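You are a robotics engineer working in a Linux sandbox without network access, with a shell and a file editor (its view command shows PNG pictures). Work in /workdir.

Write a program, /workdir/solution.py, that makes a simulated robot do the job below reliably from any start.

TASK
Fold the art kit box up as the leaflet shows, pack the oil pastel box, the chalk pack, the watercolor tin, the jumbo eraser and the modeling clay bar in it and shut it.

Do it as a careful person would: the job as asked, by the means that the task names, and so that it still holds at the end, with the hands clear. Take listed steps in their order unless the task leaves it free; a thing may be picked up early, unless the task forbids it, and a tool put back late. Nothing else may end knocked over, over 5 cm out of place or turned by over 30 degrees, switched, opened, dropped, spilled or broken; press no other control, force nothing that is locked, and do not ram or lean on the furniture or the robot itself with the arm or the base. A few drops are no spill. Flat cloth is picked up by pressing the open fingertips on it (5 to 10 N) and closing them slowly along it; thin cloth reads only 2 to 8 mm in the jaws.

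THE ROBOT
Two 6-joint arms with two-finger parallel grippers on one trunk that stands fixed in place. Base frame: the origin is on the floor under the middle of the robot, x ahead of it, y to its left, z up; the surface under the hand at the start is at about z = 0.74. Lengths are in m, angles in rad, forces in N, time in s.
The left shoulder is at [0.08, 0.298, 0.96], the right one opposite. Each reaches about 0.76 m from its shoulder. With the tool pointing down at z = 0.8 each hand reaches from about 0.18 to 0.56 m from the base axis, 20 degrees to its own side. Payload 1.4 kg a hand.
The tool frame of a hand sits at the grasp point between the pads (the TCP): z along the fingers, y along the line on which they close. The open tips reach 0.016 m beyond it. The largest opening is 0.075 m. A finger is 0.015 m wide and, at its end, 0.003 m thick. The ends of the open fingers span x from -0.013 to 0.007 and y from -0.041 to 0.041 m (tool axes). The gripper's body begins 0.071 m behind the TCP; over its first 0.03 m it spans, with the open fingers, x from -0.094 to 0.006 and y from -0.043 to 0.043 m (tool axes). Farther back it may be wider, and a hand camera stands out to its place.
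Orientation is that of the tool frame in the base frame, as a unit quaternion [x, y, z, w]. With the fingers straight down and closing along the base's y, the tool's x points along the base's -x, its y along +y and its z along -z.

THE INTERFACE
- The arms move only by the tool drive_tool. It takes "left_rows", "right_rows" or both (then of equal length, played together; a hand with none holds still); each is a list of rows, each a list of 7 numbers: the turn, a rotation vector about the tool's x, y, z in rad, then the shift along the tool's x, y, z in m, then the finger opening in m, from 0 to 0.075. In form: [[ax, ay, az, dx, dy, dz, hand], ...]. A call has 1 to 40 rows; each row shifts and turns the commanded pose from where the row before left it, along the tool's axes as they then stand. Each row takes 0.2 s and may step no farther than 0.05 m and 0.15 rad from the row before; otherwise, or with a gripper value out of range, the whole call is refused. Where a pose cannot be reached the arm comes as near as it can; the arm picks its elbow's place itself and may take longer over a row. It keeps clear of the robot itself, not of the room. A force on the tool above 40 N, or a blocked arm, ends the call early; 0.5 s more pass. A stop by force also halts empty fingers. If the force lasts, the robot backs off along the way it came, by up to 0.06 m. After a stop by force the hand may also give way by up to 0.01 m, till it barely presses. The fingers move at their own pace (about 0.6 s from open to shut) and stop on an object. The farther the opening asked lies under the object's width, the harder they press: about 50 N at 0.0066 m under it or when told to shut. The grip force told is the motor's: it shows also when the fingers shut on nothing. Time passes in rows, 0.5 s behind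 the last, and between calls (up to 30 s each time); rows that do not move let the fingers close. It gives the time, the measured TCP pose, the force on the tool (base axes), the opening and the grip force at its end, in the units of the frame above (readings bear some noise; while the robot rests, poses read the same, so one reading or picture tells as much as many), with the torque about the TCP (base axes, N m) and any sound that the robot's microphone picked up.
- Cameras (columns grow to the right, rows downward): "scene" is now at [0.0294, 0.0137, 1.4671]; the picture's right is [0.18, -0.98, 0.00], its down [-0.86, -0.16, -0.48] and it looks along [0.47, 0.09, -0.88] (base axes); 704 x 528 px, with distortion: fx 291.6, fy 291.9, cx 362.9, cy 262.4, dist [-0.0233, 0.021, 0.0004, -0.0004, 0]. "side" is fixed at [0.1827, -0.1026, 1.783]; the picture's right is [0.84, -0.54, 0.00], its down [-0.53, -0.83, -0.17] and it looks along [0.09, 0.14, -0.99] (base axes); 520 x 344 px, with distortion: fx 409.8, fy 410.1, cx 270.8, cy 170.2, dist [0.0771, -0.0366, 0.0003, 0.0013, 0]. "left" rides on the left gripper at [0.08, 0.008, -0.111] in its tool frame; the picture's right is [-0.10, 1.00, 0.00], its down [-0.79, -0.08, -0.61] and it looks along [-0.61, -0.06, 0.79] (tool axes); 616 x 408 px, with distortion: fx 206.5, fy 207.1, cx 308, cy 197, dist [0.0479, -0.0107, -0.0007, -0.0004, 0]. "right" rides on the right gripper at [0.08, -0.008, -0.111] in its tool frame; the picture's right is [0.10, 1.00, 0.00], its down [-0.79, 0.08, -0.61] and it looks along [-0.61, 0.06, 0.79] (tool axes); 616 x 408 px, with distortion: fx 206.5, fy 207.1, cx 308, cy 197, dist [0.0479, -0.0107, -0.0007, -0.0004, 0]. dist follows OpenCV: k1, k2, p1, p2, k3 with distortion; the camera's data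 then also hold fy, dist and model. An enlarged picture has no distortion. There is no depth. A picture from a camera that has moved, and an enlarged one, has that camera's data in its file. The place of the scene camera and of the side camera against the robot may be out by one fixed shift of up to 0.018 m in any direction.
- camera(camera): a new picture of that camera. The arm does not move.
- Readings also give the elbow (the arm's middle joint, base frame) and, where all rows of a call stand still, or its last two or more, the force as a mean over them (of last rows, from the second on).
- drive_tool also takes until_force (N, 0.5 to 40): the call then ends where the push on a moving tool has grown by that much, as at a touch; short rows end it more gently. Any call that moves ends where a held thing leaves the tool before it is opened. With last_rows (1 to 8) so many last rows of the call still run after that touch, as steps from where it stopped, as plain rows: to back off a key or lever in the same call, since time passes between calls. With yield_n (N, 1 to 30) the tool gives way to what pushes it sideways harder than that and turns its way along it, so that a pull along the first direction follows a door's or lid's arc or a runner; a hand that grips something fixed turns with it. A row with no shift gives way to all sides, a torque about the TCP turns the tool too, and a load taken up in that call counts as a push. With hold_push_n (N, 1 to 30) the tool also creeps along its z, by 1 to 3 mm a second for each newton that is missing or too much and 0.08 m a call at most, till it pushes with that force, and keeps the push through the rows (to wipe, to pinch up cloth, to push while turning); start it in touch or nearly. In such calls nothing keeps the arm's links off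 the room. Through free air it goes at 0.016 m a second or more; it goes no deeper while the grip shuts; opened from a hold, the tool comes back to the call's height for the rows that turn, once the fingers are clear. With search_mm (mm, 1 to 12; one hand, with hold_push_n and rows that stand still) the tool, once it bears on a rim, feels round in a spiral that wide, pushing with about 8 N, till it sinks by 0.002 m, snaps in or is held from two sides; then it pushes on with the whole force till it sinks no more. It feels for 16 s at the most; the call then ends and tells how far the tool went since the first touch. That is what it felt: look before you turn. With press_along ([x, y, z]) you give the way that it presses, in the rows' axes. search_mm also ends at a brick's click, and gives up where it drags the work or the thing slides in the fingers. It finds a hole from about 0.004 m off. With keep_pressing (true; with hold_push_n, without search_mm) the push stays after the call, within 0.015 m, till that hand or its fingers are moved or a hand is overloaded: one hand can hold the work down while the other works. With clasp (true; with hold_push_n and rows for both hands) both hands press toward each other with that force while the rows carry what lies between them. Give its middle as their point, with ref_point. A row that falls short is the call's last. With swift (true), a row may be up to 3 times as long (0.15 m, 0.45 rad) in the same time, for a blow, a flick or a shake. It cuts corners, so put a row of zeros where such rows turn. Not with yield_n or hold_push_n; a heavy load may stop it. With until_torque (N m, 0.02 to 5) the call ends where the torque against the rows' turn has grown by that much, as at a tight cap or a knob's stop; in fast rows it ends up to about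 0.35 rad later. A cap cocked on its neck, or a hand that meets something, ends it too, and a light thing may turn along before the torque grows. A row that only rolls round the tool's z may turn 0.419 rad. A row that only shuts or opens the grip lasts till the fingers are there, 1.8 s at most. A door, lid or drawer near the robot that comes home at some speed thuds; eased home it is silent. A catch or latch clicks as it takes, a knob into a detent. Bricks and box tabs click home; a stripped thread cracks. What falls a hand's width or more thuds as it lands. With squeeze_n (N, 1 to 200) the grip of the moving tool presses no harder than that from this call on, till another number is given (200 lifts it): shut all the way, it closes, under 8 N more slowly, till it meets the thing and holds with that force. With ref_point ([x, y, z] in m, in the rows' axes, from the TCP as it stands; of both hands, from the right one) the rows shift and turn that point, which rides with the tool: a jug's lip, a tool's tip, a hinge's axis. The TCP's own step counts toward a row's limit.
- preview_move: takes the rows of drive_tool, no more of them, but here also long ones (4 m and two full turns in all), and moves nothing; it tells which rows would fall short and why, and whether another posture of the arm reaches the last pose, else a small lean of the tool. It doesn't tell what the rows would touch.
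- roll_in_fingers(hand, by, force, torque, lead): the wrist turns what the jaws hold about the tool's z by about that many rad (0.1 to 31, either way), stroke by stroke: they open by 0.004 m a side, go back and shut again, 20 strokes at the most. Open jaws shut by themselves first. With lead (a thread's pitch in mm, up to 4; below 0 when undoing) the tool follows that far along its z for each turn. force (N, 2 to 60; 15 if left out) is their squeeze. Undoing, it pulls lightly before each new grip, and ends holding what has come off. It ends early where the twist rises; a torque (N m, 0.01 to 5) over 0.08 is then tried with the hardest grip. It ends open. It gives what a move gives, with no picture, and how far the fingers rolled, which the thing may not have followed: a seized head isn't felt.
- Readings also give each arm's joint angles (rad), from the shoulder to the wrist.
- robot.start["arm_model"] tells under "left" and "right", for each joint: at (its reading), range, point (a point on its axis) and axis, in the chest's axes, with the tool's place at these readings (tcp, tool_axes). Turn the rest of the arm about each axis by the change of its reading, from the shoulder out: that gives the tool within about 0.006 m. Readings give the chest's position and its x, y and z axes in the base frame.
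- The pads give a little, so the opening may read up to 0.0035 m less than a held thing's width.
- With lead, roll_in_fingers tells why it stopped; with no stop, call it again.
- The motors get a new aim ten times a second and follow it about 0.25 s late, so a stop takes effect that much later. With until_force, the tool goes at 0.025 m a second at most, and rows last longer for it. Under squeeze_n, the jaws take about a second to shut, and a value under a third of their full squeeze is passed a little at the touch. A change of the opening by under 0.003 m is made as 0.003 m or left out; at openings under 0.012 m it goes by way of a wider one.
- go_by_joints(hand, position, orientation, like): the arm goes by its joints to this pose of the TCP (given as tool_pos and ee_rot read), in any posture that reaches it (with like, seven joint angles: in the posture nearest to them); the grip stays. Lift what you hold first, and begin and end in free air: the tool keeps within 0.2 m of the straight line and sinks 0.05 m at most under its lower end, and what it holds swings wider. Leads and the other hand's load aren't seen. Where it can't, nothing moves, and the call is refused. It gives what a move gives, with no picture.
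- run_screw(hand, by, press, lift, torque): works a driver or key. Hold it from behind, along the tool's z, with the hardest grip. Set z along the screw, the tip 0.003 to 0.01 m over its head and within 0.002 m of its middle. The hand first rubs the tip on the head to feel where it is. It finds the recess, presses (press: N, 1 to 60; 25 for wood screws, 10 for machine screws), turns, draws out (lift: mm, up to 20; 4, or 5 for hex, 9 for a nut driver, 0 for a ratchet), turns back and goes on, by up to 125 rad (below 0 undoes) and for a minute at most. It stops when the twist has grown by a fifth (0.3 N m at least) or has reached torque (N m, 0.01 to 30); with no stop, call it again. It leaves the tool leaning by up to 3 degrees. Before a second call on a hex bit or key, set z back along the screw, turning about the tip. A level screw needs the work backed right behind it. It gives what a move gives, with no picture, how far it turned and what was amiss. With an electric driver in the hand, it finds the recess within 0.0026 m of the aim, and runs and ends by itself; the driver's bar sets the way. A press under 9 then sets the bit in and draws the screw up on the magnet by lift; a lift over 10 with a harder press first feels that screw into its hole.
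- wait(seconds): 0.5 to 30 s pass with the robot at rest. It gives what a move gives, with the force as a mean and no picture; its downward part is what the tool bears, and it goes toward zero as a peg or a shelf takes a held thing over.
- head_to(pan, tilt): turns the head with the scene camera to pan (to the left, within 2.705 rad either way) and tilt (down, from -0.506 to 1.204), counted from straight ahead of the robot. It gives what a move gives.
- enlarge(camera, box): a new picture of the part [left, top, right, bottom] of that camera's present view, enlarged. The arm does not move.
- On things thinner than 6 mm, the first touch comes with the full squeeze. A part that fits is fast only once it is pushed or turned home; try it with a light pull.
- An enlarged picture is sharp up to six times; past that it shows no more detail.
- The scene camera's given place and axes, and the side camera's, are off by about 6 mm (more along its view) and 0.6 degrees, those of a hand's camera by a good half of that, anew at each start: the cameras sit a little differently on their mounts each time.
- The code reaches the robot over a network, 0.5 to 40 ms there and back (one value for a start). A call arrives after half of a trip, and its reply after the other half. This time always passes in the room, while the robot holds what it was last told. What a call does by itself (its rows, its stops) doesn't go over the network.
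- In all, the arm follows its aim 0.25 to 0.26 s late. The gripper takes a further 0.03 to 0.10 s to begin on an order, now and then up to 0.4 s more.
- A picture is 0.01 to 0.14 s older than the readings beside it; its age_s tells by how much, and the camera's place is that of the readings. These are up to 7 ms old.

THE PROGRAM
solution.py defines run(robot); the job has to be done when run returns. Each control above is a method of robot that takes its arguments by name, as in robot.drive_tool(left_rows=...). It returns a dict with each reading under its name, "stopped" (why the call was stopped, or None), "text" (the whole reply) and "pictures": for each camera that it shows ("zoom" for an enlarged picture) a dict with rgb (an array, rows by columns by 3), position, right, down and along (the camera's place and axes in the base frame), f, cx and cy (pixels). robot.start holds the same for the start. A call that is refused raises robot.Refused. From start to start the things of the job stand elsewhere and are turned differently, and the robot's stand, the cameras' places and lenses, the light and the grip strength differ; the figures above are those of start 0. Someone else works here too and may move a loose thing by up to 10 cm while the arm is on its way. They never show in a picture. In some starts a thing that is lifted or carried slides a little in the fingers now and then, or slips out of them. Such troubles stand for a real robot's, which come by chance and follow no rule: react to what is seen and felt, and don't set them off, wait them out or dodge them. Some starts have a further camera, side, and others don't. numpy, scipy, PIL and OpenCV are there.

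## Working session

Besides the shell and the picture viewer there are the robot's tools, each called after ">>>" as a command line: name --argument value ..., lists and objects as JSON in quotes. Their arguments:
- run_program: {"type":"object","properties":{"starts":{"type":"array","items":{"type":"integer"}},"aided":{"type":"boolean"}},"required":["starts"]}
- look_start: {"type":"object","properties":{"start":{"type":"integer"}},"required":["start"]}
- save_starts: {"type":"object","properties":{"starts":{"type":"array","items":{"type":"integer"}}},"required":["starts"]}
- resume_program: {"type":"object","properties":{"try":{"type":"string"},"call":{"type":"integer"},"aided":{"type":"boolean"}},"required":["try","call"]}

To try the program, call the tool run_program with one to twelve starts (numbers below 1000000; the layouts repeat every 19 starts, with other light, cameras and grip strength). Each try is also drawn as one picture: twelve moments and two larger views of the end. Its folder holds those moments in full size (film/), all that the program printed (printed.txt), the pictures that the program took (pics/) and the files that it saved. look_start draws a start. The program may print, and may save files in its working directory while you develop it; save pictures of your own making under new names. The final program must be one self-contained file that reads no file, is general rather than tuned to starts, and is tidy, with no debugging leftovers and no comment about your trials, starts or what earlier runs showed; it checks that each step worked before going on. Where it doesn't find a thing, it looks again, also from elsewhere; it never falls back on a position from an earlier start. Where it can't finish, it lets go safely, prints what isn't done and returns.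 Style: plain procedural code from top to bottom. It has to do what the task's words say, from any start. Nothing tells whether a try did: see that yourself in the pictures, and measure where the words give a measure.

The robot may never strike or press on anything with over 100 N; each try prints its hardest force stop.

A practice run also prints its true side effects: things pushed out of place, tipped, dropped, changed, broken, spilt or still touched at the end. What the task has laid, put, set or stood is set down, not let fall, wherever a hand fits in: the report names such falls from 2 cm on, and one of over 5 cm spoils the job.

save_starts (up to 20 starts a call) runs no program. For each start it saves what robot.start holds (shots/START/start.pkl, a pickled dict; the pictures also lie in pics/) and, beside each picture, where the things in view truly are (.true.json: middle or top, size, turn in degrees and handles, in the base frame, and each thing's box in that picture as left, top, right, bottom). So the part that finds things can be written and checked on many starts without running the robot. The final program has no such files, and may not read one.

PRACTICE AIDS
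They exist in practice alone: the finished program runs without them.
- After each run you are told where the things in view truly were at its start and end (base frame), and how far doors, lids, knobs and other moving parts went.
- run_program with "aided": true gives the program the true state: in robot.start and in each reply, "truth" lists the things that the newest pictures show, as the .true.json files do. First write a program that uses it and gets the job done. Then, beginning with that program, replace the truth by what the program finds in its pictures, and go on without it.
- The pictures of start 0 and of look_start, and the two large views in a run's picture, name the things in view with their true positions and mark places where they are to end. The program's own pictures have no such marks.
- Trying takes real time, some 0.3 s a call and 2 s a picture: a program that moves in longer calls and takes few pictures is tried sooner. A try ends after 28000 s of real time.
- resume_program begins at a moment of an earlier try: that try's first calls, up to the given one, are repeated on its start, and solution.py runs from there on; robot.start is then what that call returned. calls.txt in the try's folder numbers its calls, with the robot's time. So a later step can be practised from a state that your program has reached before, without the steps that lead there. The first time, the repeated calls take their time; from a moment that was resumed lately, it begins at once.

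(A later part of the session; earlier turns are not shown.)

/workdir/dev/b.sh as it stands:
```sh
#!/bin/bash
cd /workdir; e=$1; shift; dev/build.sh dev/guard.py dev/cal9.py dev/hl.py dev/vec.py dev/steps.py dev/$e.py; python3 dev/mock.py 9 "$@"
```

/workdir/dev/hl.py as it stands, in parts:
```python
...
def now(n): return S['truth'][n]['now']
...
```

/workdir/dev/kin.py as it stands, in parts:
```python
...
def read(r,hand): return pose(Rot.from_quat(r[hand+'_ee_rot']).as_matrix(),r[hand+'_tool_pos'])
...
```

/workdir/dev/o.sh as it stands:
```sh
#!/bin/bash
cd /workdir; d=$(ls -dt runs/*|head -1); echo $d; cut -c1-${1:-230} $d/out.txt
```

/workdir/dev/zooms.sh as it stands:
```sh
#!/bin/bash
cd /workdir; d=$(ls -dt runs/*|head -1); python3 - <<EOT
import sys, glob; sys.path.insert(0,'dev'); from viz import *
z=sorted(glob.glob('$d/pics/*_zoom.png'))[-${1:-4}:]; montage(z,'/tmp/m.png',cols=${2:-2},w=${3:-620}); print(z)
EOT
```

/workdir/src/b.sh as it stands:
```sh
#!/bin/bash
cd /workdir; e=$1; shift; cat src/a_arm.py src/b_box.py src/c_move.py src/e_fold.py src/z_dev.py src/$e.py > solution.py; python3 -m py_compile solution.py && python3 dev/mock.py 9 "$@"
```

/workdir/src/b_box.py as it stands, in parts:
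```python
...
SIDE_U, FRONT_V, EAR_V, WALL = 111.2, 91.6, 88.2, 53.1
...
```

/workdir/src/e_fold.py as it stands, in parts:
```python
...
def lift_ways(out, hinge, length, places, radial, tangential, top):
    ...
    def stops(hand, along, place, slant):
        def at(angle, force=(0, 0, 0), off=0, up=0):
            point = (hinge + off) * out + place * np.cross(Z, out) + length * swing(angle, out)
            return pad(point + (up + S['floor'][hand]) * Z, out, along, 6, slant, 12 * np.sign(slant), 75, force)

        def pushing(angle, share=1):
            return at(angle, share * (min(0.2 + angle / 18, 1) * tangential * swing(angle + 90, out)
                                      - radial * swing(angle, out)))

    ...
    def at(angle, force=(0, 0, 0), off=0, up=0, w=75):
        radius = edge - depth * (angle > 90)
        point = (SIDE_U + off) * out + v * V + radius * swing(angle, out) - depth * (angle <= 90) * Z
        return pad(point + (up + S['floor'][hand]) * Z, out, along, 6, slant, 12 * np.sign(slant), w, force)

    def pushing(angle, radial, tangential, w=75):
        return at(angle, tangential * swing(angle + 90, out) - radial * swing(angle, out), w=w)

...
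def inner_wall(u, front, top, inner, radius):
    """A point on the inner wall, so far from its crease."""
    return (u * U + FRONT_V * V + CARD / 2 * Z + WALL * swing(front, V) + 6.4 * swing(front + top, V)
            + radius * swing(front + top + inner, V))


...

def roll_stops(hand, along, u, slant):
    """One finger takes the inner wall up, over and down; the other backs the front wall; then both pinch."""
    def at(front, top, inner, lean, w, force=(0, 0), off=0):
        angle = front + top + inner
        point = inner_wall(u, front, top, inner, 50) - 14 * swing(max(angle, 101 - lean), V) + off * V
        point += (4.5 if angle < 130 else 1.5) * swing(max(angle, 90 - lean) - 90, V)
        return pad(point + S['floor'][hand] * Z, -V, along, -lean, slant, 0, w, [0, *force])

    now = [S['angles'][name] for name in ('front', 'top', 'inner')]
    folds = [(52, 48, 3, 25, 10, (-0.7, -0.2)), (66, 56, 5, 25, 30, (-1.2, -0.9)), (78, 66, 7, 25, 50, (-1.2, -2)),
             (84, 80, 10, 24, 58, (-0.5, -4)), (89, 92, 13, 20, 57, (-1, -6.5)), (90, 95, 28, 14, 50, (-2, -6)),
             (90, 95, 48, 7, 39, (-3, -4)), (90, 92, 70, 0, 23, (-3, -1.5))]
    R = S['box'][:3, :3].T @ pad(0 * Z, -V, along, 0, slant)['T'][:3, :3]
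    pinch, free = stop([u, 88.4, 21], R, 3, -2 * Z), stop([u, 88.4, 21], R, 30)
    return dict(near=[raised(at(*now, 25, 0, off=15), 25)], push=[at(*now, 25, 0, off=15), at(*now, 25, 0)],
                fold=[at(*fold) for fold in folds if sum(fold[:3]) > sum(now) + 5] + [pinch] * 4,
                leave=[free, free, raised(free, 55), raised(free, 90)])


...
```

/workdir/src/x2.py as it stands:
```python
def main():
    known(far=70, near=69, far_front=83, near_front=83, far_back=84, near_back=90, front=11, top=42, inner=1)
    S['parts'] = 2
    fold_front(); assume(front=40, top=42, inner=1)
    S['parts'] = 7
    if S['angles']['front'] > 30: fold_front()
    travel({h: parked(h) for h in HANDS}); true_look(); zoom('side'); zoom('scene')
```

>>> resume_program --try "runs/050_start9" --call 179 --aided true

```text
start 9: the program ran to its end; ended at 276 s after 24 calls; force stops 0; side effects: none; picture: runs/051_start9/film.png
truly, at the start (base frame, m): art kit box middle [0.394, -0.123, 0.741], turned 172.0 degrees; oil pastel box middle [0.494, 0.243, 0.754], turned -76.0 degrees; art kit box inside top [0.394, -0.125, 0.743], turned 172.0 degrees; chalk pack middle [0.416, 0.239, 0.755], turned -80.0 degrees; watercolor tin middle [0.347, 0.213, 0.753], turned -76.0 degrees; jumbo eraser middle [0.281, 0.212, 0.754], turned -80.0 degrees; modeling clay bar middle [0.227, 0.188, 0.755], turned -76.0 degrees; art kit box right side middle [0.257, -0.105, 0.741], turned to 0.0 degrees (shut 90.0, open 0.0); art kit box right front ear middle [0.273, 0.012, 0.741], turned to -0.0 degrees (shut 90.0, open 0.0); art kit box front wall middle [0.41, -0.006, 0.741], turned to -0.0 degrees (shut 90.0, open 0.0); art kit box wall top middle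 [0.414, 0.024, 0.741], turned to -0.0 degrees (shut 90.0, open 0.0); supplies mat middle [0.366, 0.223, 0.742], turned -78.0 degrees; art kit box right back ear middle [0.242, -0.221, 0.741], turned to 0.0 degrees (shut 90.0, open 0.0); art kit box inner wall middle [0.418, 0.053, 0.741], turned to -0.0 degrees (shut 90.0, open 0.0); art kit box back wall middle [0.378, -0.24, 0.741], turned to -0.0 degrees (shut 90.0, open 0.0); art kit box left front ear middle [0.546, -0.025, 0.741], turned to -0.0 degrees (shut 90.0, open 0.0)
truly, at the end (base frame, m): art kit box middle [0.395, -0.122, 0.741], turned 172.0 degrees; oil pastel box middle [0.494, 0.243, 0.754], turned -76.0 degrees; art kit box inside top [0.394, -0.124, 0.743], turned 172.0 degrees; chalk pack middle [0.416, 0.239, 0.755], turned -80.0 degrees; watercolor tin middle [0.347, 0.213, 0.753], turned -76.0 degrees; jumbo eraser middle [0.281, 0.212, 0.754], turned -80.0 degrees; modeling clay bar middle [0.227, 0.188, 0.755], turned -76.0 degrees; art kit box lid flap middle [0.345, -0.458, 0.742], turned to 0.0 degrees (shut 90.0, open 0.0); art kit box right lid wing middle [0.234, -0.335, 0.742], turned to 0.0 degrees (shut 90.0, open 0.0); art kit box lid middle [0.361, -0.351, 0.742], turned to -0.1 degrees (shut 90.0, open 0.0); art kit box left lid wing middle [0.486, -0.373, 0.742], turned to 0.0 degrees (shut 90.0, open 0.0); art kit box back wall middle [0.377, -0.239, 0.742], turned to 0.1 degrees (shut 90.0, open 0.0); art kit box right back ear middle [0.289, -0.195, 0.777], turned to 90.6 degrees (shut 90.0, open 0.0); supplies mat middle [0.366, 0.223, 0.742], turned -78.0 degrees; art kit box left back ear middle [0.473, -0.226, 0.776], turned to 83.6 degrees (shut 90.0, open 0.0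); art kit box right side middle [0.275, -0.104, 0.766], turned to 69.0 degrees (shut 90.0, open 0.0)
truly, parts that move: art kit box right side turns from 90 (shut) to 0 (open) degrees: 0 at the start, 0 to 69.1 on the way, 69 at the end; art kit box right front ear turns from 90 (shut) to 0 (open) degrees: -0 at the start, -0 to 83.9 on the way, 83.9 at the end; art kit box front wall turns from 90 (shut) to 0 (open) degrees: -0 at the start, -0 to 56.3 on the way, 24.2 at the end; art kit box wall top turns from 90 (shut) to 0 (open) degrees: -0 at the start, -0.4 to 86.9 on the way, 41.9 at the end; art kit box right back ear turns from 90 (shut) to 0 (open) degrees: 0 at the start, 0 to 90.7 on the way, 90.6 at the end; art kit box inner wall turns from 90 (shut) to 0 (open) degrees: -0 at the start, -0.2 to 14 on the way, 1.4 at the end; art kit box back wall turns from 90 (shut) to 0 (open) degrees: -0 at the start, -0 to 0.1 on the way, 0.1 at the end; art kit box left front ear turns from 90 (shut) to 0 (open) degrees: -0 at the start, -0 to 82.3 on the way, 82.3 at the end
```

```bash
cd /workdir; dev/o.sh; dev/zooms.sh 2
```

```text
runs/051_start9
plan 0.94 left [-25 151 48] [[-1.0, 0.0, 0.0], [0.0, -0.09, -1.0]] [  0. -60.   3.] [[-1.0, 0.0, 0.0], [0.0, 0.14, -0.99]] 0.027
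6 push |l [-28 169 5] e[-3 -5 -1] F[0 -0 1] w75 |r [-0 -60 2] e[-0 0 3] F[-0 3 -18] w0 |box [0 0 1] -8 0 top=42 front=11 inner=1 near_front=84 far_back=84 near_back=91 far_front=82 far=71
7 fold |l [-25 134 32] e[0 10 3] F[-0 -7 -0] w75 |r [-0 -60 2] e[-0 0 3] F[-0 3 -18] w0 |box [0 0 1] -8 0 front=35 top=53
8 fold |l [-25 120 47] e[0 22 8] F[-0 -7 -2] w75 |r [-0 -60 2] e[-0 0 3] F[-0 3 -18] w0 |box [0 0 1] -8 0 top=47 front=56
10 off |l [-24 152 97] e[1 2 -3] F[-0 -0 -0] w75 |r [-3 -64 7] e[-3 -4 -3] F[0 0 1] w0 |box [0 0 1] -8 0 top=42 front=24 near=69
box 0.395 -0.122 -8 far=71 near=69 far_front=82 near_front=84 far_back=84 near_back=91 front=24 top=42 inner=1
['runs/051_start9/pics/237_zoom.png', 'runs/051_start9/pics/239_zoom.png']
```

View /tmp/m.png

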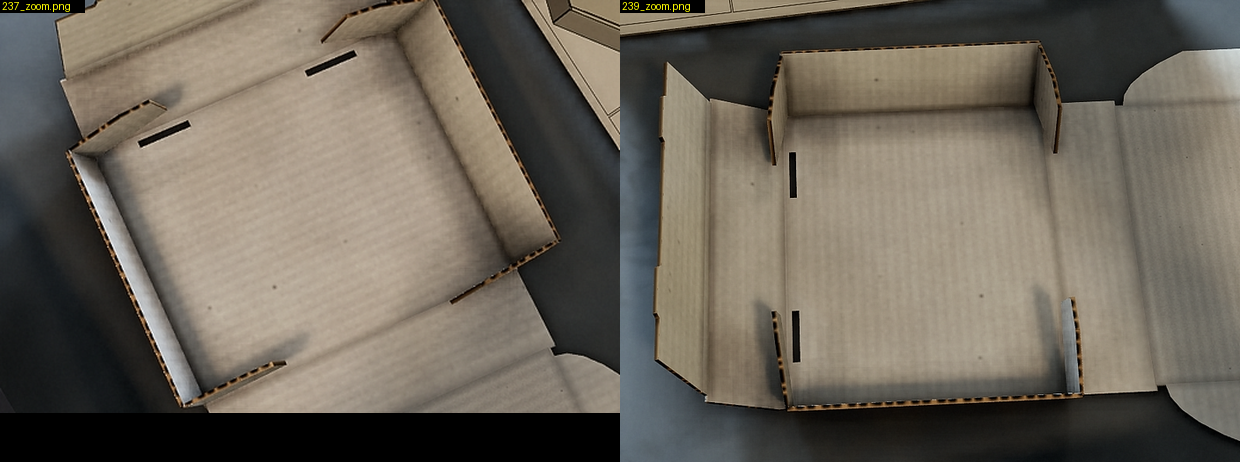

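```bash
cd /workdir; python3 - <<'EOF'
s=open('src/e_fold.py').read()
a=s.index("    def pushing(angle, share=1):\n        _, v, z"); b=s.index("def roll_stops(")
s=s[:a]+'''    def pushing(angle, inward):
        _, v, z = inner_wall(u, angle, 0, 0, -6.4)
        return at(v + 1.5 + 15 / np.tan(np.radians(angle)) * (angle > 85), max(z - 17, 3), max(2 - angle / 30, 0) * Z - inward * V)

    first = max(now[0] + 8, 22)
    low = max(WALL * np.sin(np.radians(first)) - 15.5, 3)
    return dict(near=[at(outside, 45)], push=[at(outside, low), at(outside - 15, low, -V)],
                fold=[pushing(first, 5), pushing(first, 9), pushing(first, 9)]
                + [pushing(a, np.interp(a, [40, 70], [9, 6.5])) for a in np.linspace(first, 82, 7)[1:]],
                leave=[pushing(62, 3), pushing(45, 0), at(146, 40), at(150, 100)])


'''+s[b:]
open('src/e_fold.py','w').write(s)
EOF
sed -i "s/S\['parts'\] = 2/S['parts'] = 3/" src/x2.py; src/b.sh x2 runs/050_start9 19
```

```text
plan 0.96 left [-25 151 48] [[-1.0, 0.0, 0.0], [0.0, -0.09, -1.0]] [  0. -40.   3.] [[-1.0, 0.0, 0.0], [0.0, 0.41, -0.91]] 0.022
plan 1.03 left [0 157 102] [[-0.98, -0.0, -0.17], [0.16, -0.42, -0.89]] [  0. -40.   3.] [[-0.5, 0.87, 0.0], [-0.0, -0.0, -1.0]] 0.023
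mock ok 30 calls 42 s
```

>>> resume_program --try "runs/050_start9" --call 179 --aided true

```text
start 9: the program ran to its end; ended at 287 s after 33 calls; force stops 1, the hardest at 40 N; side effects: art box inner is still touched; picture: runs/052_start9/film.png
truly, at the start (base frame, m): art kit box middle [0.394, -0.123, 0.741], turned 172.0 degrees; oil pastel box middle [0.494, 0.243, 0.754], turned -76.0 degrees; art kit box inside top [0.394, -0.125, 0.743], turned 172.0 degrees; chalk pack middle [0.416, 0.239, 0.755], turned -80.0 degrees; watercolor tin middle [0.347, 0.213, 0.753], turned -76.0 degrees; jumbo eraser middle [0.281, 0.212, 0.754], turned -80.0 degrees; modeling clay bar middle [0.227, 0.188, 0.755], turned -76.0 degrees; art kit box right side middle [0.257, -0.105, 0.741], turned to 0.0 degrees (shut 90.0, open 0.0); art kit box right front ear middle [0.273, 0.012, 0.741], turned to -0.0 degrees (shut 90.0, open 0.0); art kit box front wall middle [0.41, -0.006, 0.741], turned to -0.0 degrees (shut 90.0, open 0.0); art kit box wall top middle [0.414, 0.024, 0.741], turned to -0.0 degrees (shut 90.0, open 0.0); supplies mat middle [0.366, 0.223, 0.742], turned -78.0 degrees; art kit box right back ear middle [0.242, -0.221, 0.741], turned to 0.0 degrees (shut 90.0, open 0.0); art kit box inner wall middle [0.418, 0.053, 0.741], turned to -0.0 degrees (shut 90.0, open 0.0); art kit box back wall middle [0.378, -0.24, 0.741], turned to -0.0 degrees (shut 90.0, open 0.0); art kit box left front ear middle [0.546, -0.025, 0.741], turned to -0.0 degrees (shut 90.0, open 0.0)
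truly, at the end (base frame, m): art kit box middle [0.391, -0.128, 0.741], turned 172.0 degrees; oil pastel box middle [0.494, 0.243, 0.754], turned -76.0 degrees; art kit box inside top [0.391, -0.13, 0.743], turned 172.0 degrees; chalk pack middle [0.416, 0.239, 0.755], turned -80.0 degrees; watercolor tin middle [0.347, 0.213, 0.753], turned -76.0 degrees; jumbo eraser middle [0.281, 0.212, 0.754], turned -80.0 degrees; modeling clay bar middle [0.227, 0.188, 0.755], turned -76.0 degrees; art kit box wall top middle [0.404, -0.043, 0.796], turned to 67.2 degrees (shut 90.0, open 0.0); art kit box inner wall middle [0.4, -0.071, 0.804], turned to 5.1 degrees (shut 90.0, open 0.0); art kit box front wall middle [0.405, -0.039, 0.768], turned to 92.1 degrees (shut 90.0, open 0.0); art kit box left front ear middle [0.495, -0.07, 0.773], turned to 122.7 degrees (shut 90.0, open 0.0); art kit box back wall middle [0.374, -0.245, 0.741], turned to 0.0 degrees (shut 90.0, open 0.0); art kit box right front ear middle [0.308, -0.043, 0.774], turned to 123.0 degrees (shut 90.0, open 0.0); art kit box left side middle [0.508, -0.145, 0.767], turned to 75.1 degrees (shut 90.0, open 0.0); art kit box right back ear middle [0.289, -0.202, 0.775], turned to 90.5 degrees (shut 90.0, open 0.0); art kit box right side middle [0.274, -0.111, 0.767], turned to 74.9 degrees (shut 90.0, open 0.0)
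truly, parts that move: art kit box right side turns from 90 (shut) to 0 (open) degrees: 0 at the start, 0 to 74.9 on the way, 74.9 at the end; art kit box right front ear turns from 90 (shut) to 0 (open) degrees: -0 at the start, -0 to 129.7 on the way, 123 at the end; art kit box front wall turns from 90 (shut) to 0 (open) degrees: -0 at the start, -0 to 95.6 on the way, 92.1 at the end; art kit box wall top turns from 90 (shut) to 0 (open) degrees: -0 at the start, -0 to 67.2 on the way, 67.2 at the end; art kit box right back ear turns from 90 (shut) to 0 (open) degrees: 0 at the start, 0 to 90.7 on the way, 90.5 at the end; art kit box inner wall turns from 90 (shut) to 0 (open) degrees: -0 at the start, -0 to 9.7 on the way, 5.1 at the end; art kit box back wall turns from 90 (shut) to 0 (open) degrees: -0 at the start, -0 to 0.1 on the way, 0 at the end; art kit box left front ear turns from 90 (shut) to 0 (open) degrees: -0 at the start, -0 to 127.7 on the way, 122.7 at the end
```

```bash
cd /workdir; dev/o.sh; dev/zooms.sh 2
```

```text
runs/052_start9
plan 0.96 left [-25 151 48] [[-1.0, 0.0, 0.0], [0.0, -0.09, -1.0]] [  0. -40.   3.] [[-1.0, 0.0, 0.0], [0.0, 0.41, -0.91]] 0.022
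6 push |l [-28 168 4] e[-3 -5 -0] F[0 -0 1] w75 |r [-1 -38 3] e[-1 2 4] F[-0 3 -18] w0 |box [0 0 1] -8 0 top=42 front=11 inner=1 near_front=84 far_back=80 near_back=91 far_front=82 far=71
7 fold |l [-24 142 13] e[1 -1 9] F[0 -9 -2] w75 |r [-1 -38 3] e[-1 2 4] F[-0 3 -19] w0 |box [0 0 1] -8 0 front=17 top=64 inner=3
8 fold |l [-24 129 35] e[1 3 8] F[-0 -9 -2] w75 |r [-1 -38 3] e[-1 2 4] F[-0 3 -19] w0 |box [0 0 1] -8 0 top=46 front=43 inner=2
9 fold |l [-23 92 49] e[2 -9 12] F[-1 -6 -2] w75 |r [-1 -38 3] e[-1 2 4] F[-0 3 -19] w0 |box [0 0 1] -8 0 top=39 front=89 near_front=99 far_front=98 near=69
11 off |l [-26 152 98] e[-1 2 -2] F[0 -0 1] w75 |r [-3 -40 10] e[-3 -0 1] F[0 0 -1] w0 |box [0 0 1] -8 0 front=42 near_front=84
plan 1.02 left [0 157 103] [[-0.98, -0.0, -0.17], [0.16, -0.42, -0.89]] [  0. -20.   3.] [[-0.5, 0.86, 0.12], [0.0, 0.14, -0.99]] 0.026
14 push |l [-0 143 76] e[-0 1 -2] F[0 -0 -0] w0 |r [1 -21 4] e[1 -1 4] F[-0 2 -18] w0 |box [0 0 1] -8 0 far_front=82
15 fold |l [-0 92 87] e[-0 -0 -0] F[-0 -1 -1] w30 |r [1 -21 4] e[1 -1 4] F[-0 2 -19] w0 |box [0 0 1] -8 0 top=53 front=66
16 fold |l [0 50 71] e[0 -5 10] F[1 -1 -6] w58 |r [1 -21 4] e[1 -1 4] F[-0 2 -18] w0 |box [0 0 1] -8 0 top=66 inner=6 front=88 far_front=112 near_front=114 far=74
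17 fold |l [-0 40 64] e[-0 -15 29] F[2 -3 -14] w50 |r [1 -21 3] e[1 -1 4] F[-0 2 -18] w0 |box [0 0 1] -8 0 inner=10 front=96 far_front=128 near_front=130 far=79
TROUBLE 18 stopped: stopped in row 2 (right hand): the force on the tool passed its limit at 40 N (the readings are from after the stop); the commanded pose is now the measured one
box 0.391 -0.128 -8 far=75 near=69 far_front=123 near_front=123 far_back=80 near_back=90 front=92 top=67 inner=5
Traceback (most recent call last):
  File "<stdin>", line 2, in <module>
  File "/workdir/dev/viz.py", line 18, in montage
    W=max(i.width for i in ims); H=max(i.height for i in ims)
ValueError: max() iterable argument is empty
```

View /tmp/m.png

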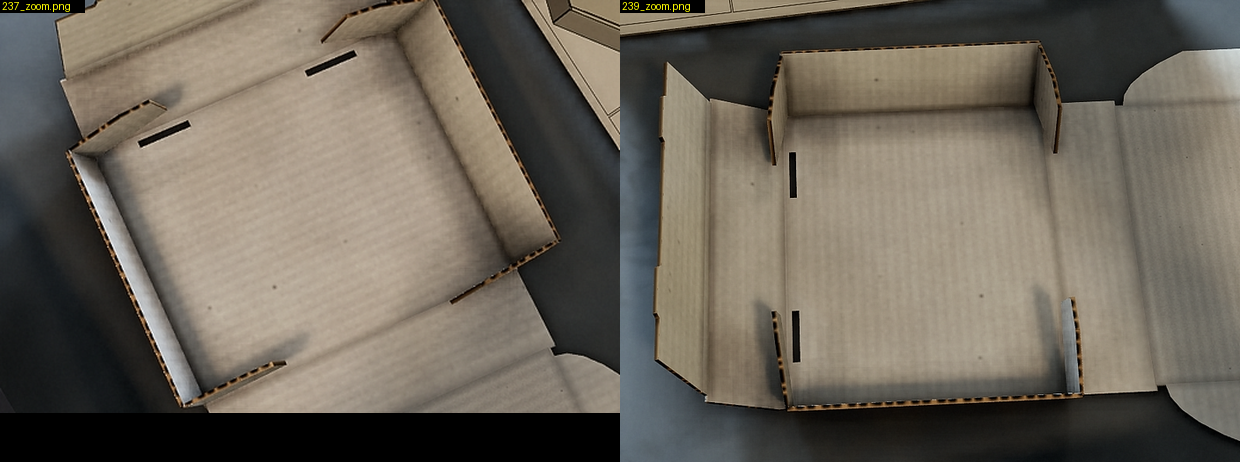

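```bash
cd /workdir && ls src dev && cat src/b.sh && cat src/b_box.py && cat src/c_move.py
```

```text
dev:
armfit.py
b.sh
blocked.py
build.sh
bundle.py
cal9.py
e1.py
e10.py
e11.py
e12.py
e2.py
e3.py
e4.py
e5.py
e6.py
e7.py
e8.py
e9.py
f1.py
fitcam.py
guard.npy
guard.py
guardfit.py
guardfit2.py
guardfit3.py
hl.py
kin.py
kp.py
kpfit.py
lg.py
lib.py
mock.py
o.sh
peek.sh
scan.py
steps.py
top.py
tq.py
vec.py
viz.py
zooms.sh

src:
a_arm.py
b.sh
b_box.py
c_move.py
e_fold.py
x1.py
x2.py
x3.py
x4.py
z_dev.py
#!/bin/bash
cd /workdir; e=$1; shift; cat src/a_arm.py src/b_box.py src/c_move.py src/e_fold.py src/z_dev.py src/$e.py > solution.py; python3 -m py_compile solution.py && python3 dev/mock.py 9 "$@"

# ---------------------------------------------------------------- the box
# Box frame: origin under the middle of the floor, u along the front wall and away from the robot,
# v toward the front wall, z up. Lengths in this frame are in mm.

CARD = 3.0
SIDE_U, FRONT_V, EAR_V, WALL = 111.2, 91.6, 88.2, 53.1


def mirrored(half):
    return half + [(-u, v) for u, v in half[::-1]]


def blank():
    """Panels of the flat blank: name -> (parent, point on the crease, way out from it, outline)."""
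    panels = {
        'floor': (None, (0, 0), U, mirrored([(111.2, -91.6), (111.2, 91.6)])),
        'front': ('floor', (0, 91.6), V, mirrored([(112, 91.6), (112, 144.7)])),
        'top': ('front', (0, 144.7), V, mirrored([(108.5, 144.7), (108.5, 151.1)])),
        'inner': ('top', (0, 151.1), V, mirrored([(108.3, 151.1), (105.5, 201.3), (78, 201.3), (76.5, 204.3),
                                                  (45.5, 204.3), (44, 201.3)])),
        'back': ('floor', (0, -91.6), -V, mirrored([(111, -144.8), (111, -91.6)])),
        'lid': ('back', (0, -144.8), -V, mirrored([(107, -317.5), (107, -144.8)])),
        'flap': ('lid', (0, -317.5), -V, mirrored([(90.3, -361.7), (102, -317.5)]))}
    for side, s in (('far', 1), ('near', -1)):
        wall = [(111.2, -88.2), (163.8, -88.2), (163.8, 88.2), (111.2, 88.2)]
        wing = [(107, -310), (151.5, -293), (151.5, -200), (139, -177), (127, -161), (117, -154), (107, -151)]
        ear = [(114.5, 88.2), (162.3, 88.2), (162.3, 127), (152, 147.5), (114.5, 147.5)]
        panels[side] = ('floor', (s * 111.2, 0), s * U, [(s * u, v) for u, v in wall])
        panels[side + ' wing'] = ('lid', (s * 107, 0), s * U, [(s * u, v) for u, v in wing])
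        for end, e in (('front', 1), ('back', -1)):
            panels[f'{side} {end}'] = (side, (0, e * 88.2), e * V, [(s * u, e * v) for u, v in ear])
    return panels


PANELS = blank()


def panel_frames(angles):
    """For crease angles in degrees: where each panel has gone from the flat blank, in the box frame."""
    frames = {}
    for name, (parent, point, out, _) in PANELS.items():
        R = Rotation.from_rotvec(np.radians(angles.get(name, 0)) * np.cross(out, Z)).as_matrix()
        hinge = np.array([*point, CARD / 2])
        frames[name] = frames[parent] @ pose(R, hinge - R @ hinge) if parent else np.eye(4)
    return frames


def inside(outline, points):
    a = np.array(outline, float)
    b = np.roll(a, -1, 0)
    u, v = points[..., :1], points[..., 1:2]
    spans = (a[:, 1] > v) != (b[:, 1] > v)
    cut = a[:, 0] + (v - a[:, 1]) * (b[:, 0] - a[:, 0]) / (b[:, 1] - a[:, 1] + 1e-9)
    return (spans & (u < cut)).sum(-1) % 2 == 1


def panel_points(name, step=8):
    a = np.array(PANELS[name][3], float)
    grid = np.mgrid[a[:, 0].min() + 1:a[:, 0].max():step, a[:, 1].min() + 1:a[:, 1].max():step].reshape(2, -1).T
    rim = [np.linspace(p, q, int(np.linalg.norm(q - p) / step) + 2) for p, q in zip(a, np.roll(a, -1, 0))]
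    flat = np.concatenate([grid[inside(a, grid)], *rim])
    return np.c_[flat, np.full(len(flat), CARD / 2)]


PANEL_POINTS = {name: panel_points(name) for name in PANELS}


# ---------------------------------------------------------------- moving
# A stop on a hand's way is a dict: the tool's true pose T, the opening w, and the force f that
# the tool point `at` is to exert there. The soft joints are told so much beyond it as that takes.

class Trouble(Exception):
    """A step did not go as it should."""


S = {}      # what is known: the robot, its last readings and commands, the box, the calibration


def stop(point, R, w=0, force=(0, 0, 0), finger=0):
    """The fingertip at a point (box frame); finger: +1 or -1 for the pad of one finger, 0 for the middle."""
    at = TIP + finger * w / 2000 * V
    T = pose(R, np.asarray(point, float) / 1000 - R @ at)
    return dict(T=S['box'] @ T, w=w / 1000, f=S['box'][:3, :3] @ np.asarray(force, float), at=at)


def stacked(path):
    return {k: np.array([p[k] for p in path]) for k in ('T', 'w', 'f', 'at')}


def joint_error(hand, q):
    """By how much the joints truly stand beyond their readings."""
    return S['offset'][hand] + S['sag'][hand] * weight_torques(hand, q)


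def joints_told(hand, p):
    q = joints_for(hand, p['T'])
    return q - joint_error(hand, q) + push_torques(hand, q, p['at'], p['f']) * (1 / STIFFNESS + FLEX)


def read_pose(hand):
    r = S['reading']
    return pose(Rotation.from_quat(r[hand + '_ee_rot']).as_matrix(), r[hand + '_tool_pos'])


def true_pose(hand):
    """Where the tool truly is, by the readings, the calibration and the load on the joints."""
    q = joints_for(hand, read_pose(hand))
    load = (joints_for(hand, S['told'][hand]) - q - LAG * S['slip'][hand]) * STIFFNESS
    return tool_at(hand, q + joint_error(hand, q) - FLEX * load)


def in_box(points):
    return carry(np.linalg.inv(S['box']), points) * 1000


def in_room(points):
    return carry(S['box'], np.asarray(points, float) / 1000)


def fingertip(hand):
    return in_box(carry(true_pose(hand), S['aim'][hand]['at']))


def start_from_reading(hand):
    S['told'][hand] = read_pose(hand)
    S['slip'][hand] = np.zeros(6)
    w = S['aim'][hand]['w'] if hand in S['aim'] else min(S['reading'][hand + '_gripper_width'], 0.075)
    S['aim'][hand] = dict(T=true_pose(hand), w=w, f=np.zeros(3), at=TIP)


def call(name, **arguments):
    reply = getattr(S['robot'], name)(**arguments)
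    if 'left_tool_pos' in reply:
        S['reading'] = reply
    return reply


def distance(A, B):
    return np.linalg.norm(A[:3, 3] - B[:3, 3]), Rotation.from_matrix(A[:3, :3].T @ B[:3, :3]).magnitude()


def between(A, B, t):
    spin = Rotation.from_matrix(A[:3, :3].T @ B[:3, :3]).as_rotvec()
    return pose(A[:3, :3] @ Rotation.from_rotvec(t * spin).as_matrix(), A[:3, 3] + t * (B[:3, 3] - A[:3, 3]))


def blend(a, b, t):
    p = {k: a[k] + (b[k] - a[k]) * t for k in ('w', 'f', 'at')}
    p['T'] = between(a['T'], b['T'], t)
    p['T'][:3, 3] += (1 - t) * carry(a['T'], a['at']) + t * carry(b['T'], b['at']) - carry(p['T'], p['at'])
    return p


def rows_for(poses, openings, start):
    steps = np.linalg.inv(np.array([start] + poses[:-1])) @ np.array(poses)
    spins = Rotation.from_matrix(steps[:, :3, :3]).as_rotvec()
    return np.c_[spins, steps[:, :3, 3], np.clip(openings, 0, 0.075)].tolist()


def go(paths, step=30, rest=0, **options):
    """Play the hands' paths (hand -> list of stops) together, so many mm a row at most."""
    count = max(len(path) for path in paths.values())
    aim, told, slip = ({h: S[k][h] for h in paths} for k in ('aim', 'told', 'slip'))
    rows = []
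    for i in range(count):
        begin, end = dict(aim), {h: path[min(i, len(path) - 1)] for h, path in paths.items()}
        parts = max(np.ceil(max(np.array([*distance(begin[h]['T'], end[h]['T']),
                                          np.linalg.norm(begin[h]['f'] - end[h]['f'])])
                                / [step / 1000, 0.125, 3])) for h in paths)
        for t in np.arange(1, max(parts, 1) + 1) / max(parts, 1):
            before = dict(told)
            for h in paths:
                p = blend(begin[h], end[h], t)
                moved = joints_for(h, p['T']) - joints_for(h, aim[h]['T'])
                slip[h] = np.clip(slip[h] + moved / 0.002, -1, 1)
                q = joints_told(h, p) + LAG * slip[h]
                if min(margin(q), margin(joints_for(h, p['T']))) < 0.005:
                    raise Trouble(f'the {h} hand cannot reach')
                aim[h], told[h] = p, tool_at(h, q)
            splits = int(max(max(np.array(distance(before[h], told[h])) / [0.0495, 0.149]) for h in paths)) + 1
            rows += [{h: (between(before[h], told[h], k / splits), aim[h], slip[h]) for h in paths}
                     for k in range(1, splits + 1)]
    rows += rows[-1:] * rest
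    for first in range(0, len(rows), 40):
        part = rows[first:first + 40]
        arguments = {h + '_rows': rows_for([row[h][0] for row in part], [row[h][1]['w'] for row in part],
                                           S['told'][h]) for h in paths}
        answer = S['robot'].preview_move(**arguments)['text']
        if 'fall short' in answer:
            raise Trouble('no way for the arms: ' + answer[:200])
        reply = call('drive_tool', **arguments, **options)
        for h in paths:
            S['told'][h], S['aim'][h], S['slip'][h] = part[-1][h]
        if reply['stopped']:
            for h in HANDS:
                start_from_reading(h)
            raise Trouble('stopped: ' + reply['stopped'])


def move(hand, *path, **options):
    go({hand: path}, **options)


def raised(p, mm, w=None):
    """The same stop, higher and with no push."""
    return dict(p, T=pose(np.eye(3), mm / 1000 * Z) @ p['T'], f=np.zeros(3), w=p['w'] if w is None else w / 1000)


def parked(hand, w=0):
    s = 1 if hand == 'left' else -1
    R = axes(swing(10, -Z, heading(s * 35)), -heading(s * 35))
    return dict(T=pose(R, [0.28, s * 0.46, 0.90]), w=w / 1000, f=np.zeros(3), at=TIP)


def aloft(hand, p, height):
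    """The stop raised to this height at least, as near to that as the joints allow."""
    p = raised(p, 1000 * max(height - carry(p['T'], TIP)[2], 0))
    q = np.clip(joints_for(hand, p['T']), LOW + [0.1, 0.1, 0.5, 0.1, 0.1, 0.05], HIGH - [0.1, 0.1, 0.1, 0.1, 0.1, 0.05])
    return dict(p, T=tool_at(hand, q))


def flight(hand, start, goal, height, count):
    """Up to a safe height, across by the joints, and down to the goal."""
    up, over = aloft(hand, start, height), aloft(hand, goal, height)
    q = np.linspace(joints_for(hand, up['T']), joints_for(hand, over['T']), count + 1)[1:]
    return [up] + [aloft(hand, dict(over, T=T), height) for T in tool_at(hand, q)] + [goal]


def least_gap(starts, paths):
    """Least room between the arms while they play these paths together."""
    count, c = max(len(path) for path in paths.values()), {}
    for h in HANDS:
        path = [starts[h]] + paths.get(h, [])
        p = stacked(path + path[-1:] * (count + 1 - len(path)))
        q = joints_told(h, p)
        c[h] = balls(h, np.linspace(q[:-1], q[1:], 4)[1:], np.maximum(p['w'][:-1], p['w'][1:]))
    apart = np.linalg.norm(c['left'][..., None, :] - c['right'][..., None, :, :], axis=-1)
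    return (apart - RADII - RADII[:, None]).min() + 0.008


def travel(goals, height=0.86):
    """Take hands (hand -> stop) through free air: together if there is room, else one after the other."""
    orders = [[goals]]
    for h in HANDS:
        mine, others = ({k: goals.get(k, S['aim'][k])} for k in (h, OTHER[h]))
        orders += [[mine, others], [{h: parked(h)}, others, mine]]
    rated = []
    for order in orders[:1] if len(goals) == 1 else orders:
        now, legs, gap = dict(S['aim']), [], 1
        for leg in order:
            turns = max(np.abs(joints_for(h, now[h]['T']) - joints_for(h, leg[h]['T'])).max() for h in leg)
            legs.append({h: flight(h, now[h], leg[h], height, int(turns / 0.1) + 1) for h in leg})
            gap = min(gap, least_gap(now, legs[-1]))
            now.update(leg)
        rated.append((min(gap, 0.02) - 0.001 * len(legs), legs))
    for paths in max(rated, key=lambda way: way[0])[1]:
        go(paths, step=45)


# ---------------------------------------------------------------- choosing postures

def box_cloud(*states, leave=('floor',)):
    """The panels that stand off the table, in each of these sets of crease angles, for distance queries."""
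    points = [carry(frame, PANEL_POINTS[name]) for angles in states
              for name, frame in panel_frames(angles).items() if name not in leave]
    points = np.concatenate(points)
    return cKDTree(in_room(np.r_[points[points[:, 2] > 8], [[0, 0, 2000]]]))


def room_along(hand, path):
    """Least joint margin and gap to the stand on a path, and the arm's balls as it is and as it is told."""
    p = stacked(path)
    q = np.array([joints_for(hand, p['T']), joints_told(hand, p)])
    c = balls(hand, q, p['w'])
    return margin(q).min(), trunk_gap(c).min(), c


def holds(hand, spots, force, cloud):
    """Ways to press the shut fingers on one of these spots (u, v, z, cost), the best first."""
    tilts = [-Z] + [swing(t, -Z, heading(a)) for t in (8, 16, 24, 32, 40) for a in range(0, 360, 30)]
    R = np.array([axes(z, heading(a)) for z in tilts for a in range(0, 360, 20)])
    R, spot = np.tile(R, (len(spots), 1, 1)), np.repeat(np.array(spots, float), len(R), 0)
    p = dict(T=S['box'] @ pose(R, spot[:, :3] / 1000 - R @ TIP), f=S['box'][:3, :3] @ force, at=TIP)
    q = np.array([joints_for(hand, p['T']), joints_told(hand, p)])
    room = margin(q).min(0)
    beyond = np.linalg.norm(np.diff(tool_at(hand, q)[..., :3, 3], axis=0)[0], axis=1)
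    cost = spot[:, 3] + 10 * beyond + 5 * np.maximum(0.25 - room, 0)
    good = np.flatnonzero((room > 0.1) & (beyond < 0.1))
    good = good[np.argsort(cost[good])]
    c = balls(hand, q[:, good], 0)
    over_table = (c[0, :, :, 2] - RADII)[:, BALLS[:, 3] != 14].min(1) - S['box'][2, 3]
    off_box = (cloud.query(c[0], distance_upper_bound=0.1)[0] - RADII).min(1)
    free = (trunk_gap(c).min(0) > 0.02) & (over_table > 0.015) & (off_box > 0.012)
    return dict(R=R[good[free]], spot=spot[good[free], :3], cost=cost[good[free]], balls=c[:, free])


def choose(ways, spots, force, cloud):
    """Of these ways (cost, hand, stops) the best one, with a hold of the other hand that keeps clear."""
    rated = []
    for cost, hand, tag in ways:
        room, gap, c = room_along(hand, tag['near'] + tag['push'][-1:] + tag['fold'][::-2] + tag['leave'][-1:])
        if room > 0.03 and gap > 0.008:
            rated.append((cost + 10 * max(0.15 - room, 0) + 100 * max(0.02 - gap, 0), hand, c, tag))
    best, options = (np.inf,), {}
    for cost, hand, c, tag in sorted(rated, key=lambda way: way[0])[:40]:
        if hand not in options:
            options[hand] = holds(OTHER[hand], spots, force, cloud)
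        hold = options[hand]
        for first in range(0, min(len(hold['cost']), 3000), 300):
            part = slice(first, first + 300)
            if cost + hold['cost'][first] > best[0]:
                break
            gap = np.minimum(arm_gap(hold['balls'][0, part], c[0]), arm_gap(hold['balls'][1, part], c[1]))
            total = cost + hold['cost'][part] + 100 * np.maximum(0.022 - gap, 0) + 1e3 * (gap < 0.01)
            k = total.argmin()
            if total[k] < best[0]:
                best = (total[k], hand, tag, hold['spot'][first + k], hold['R'][first + k], gap[k])
    if best[0] > 1e3:
        raise Trouble('no posture found')
    return best
```

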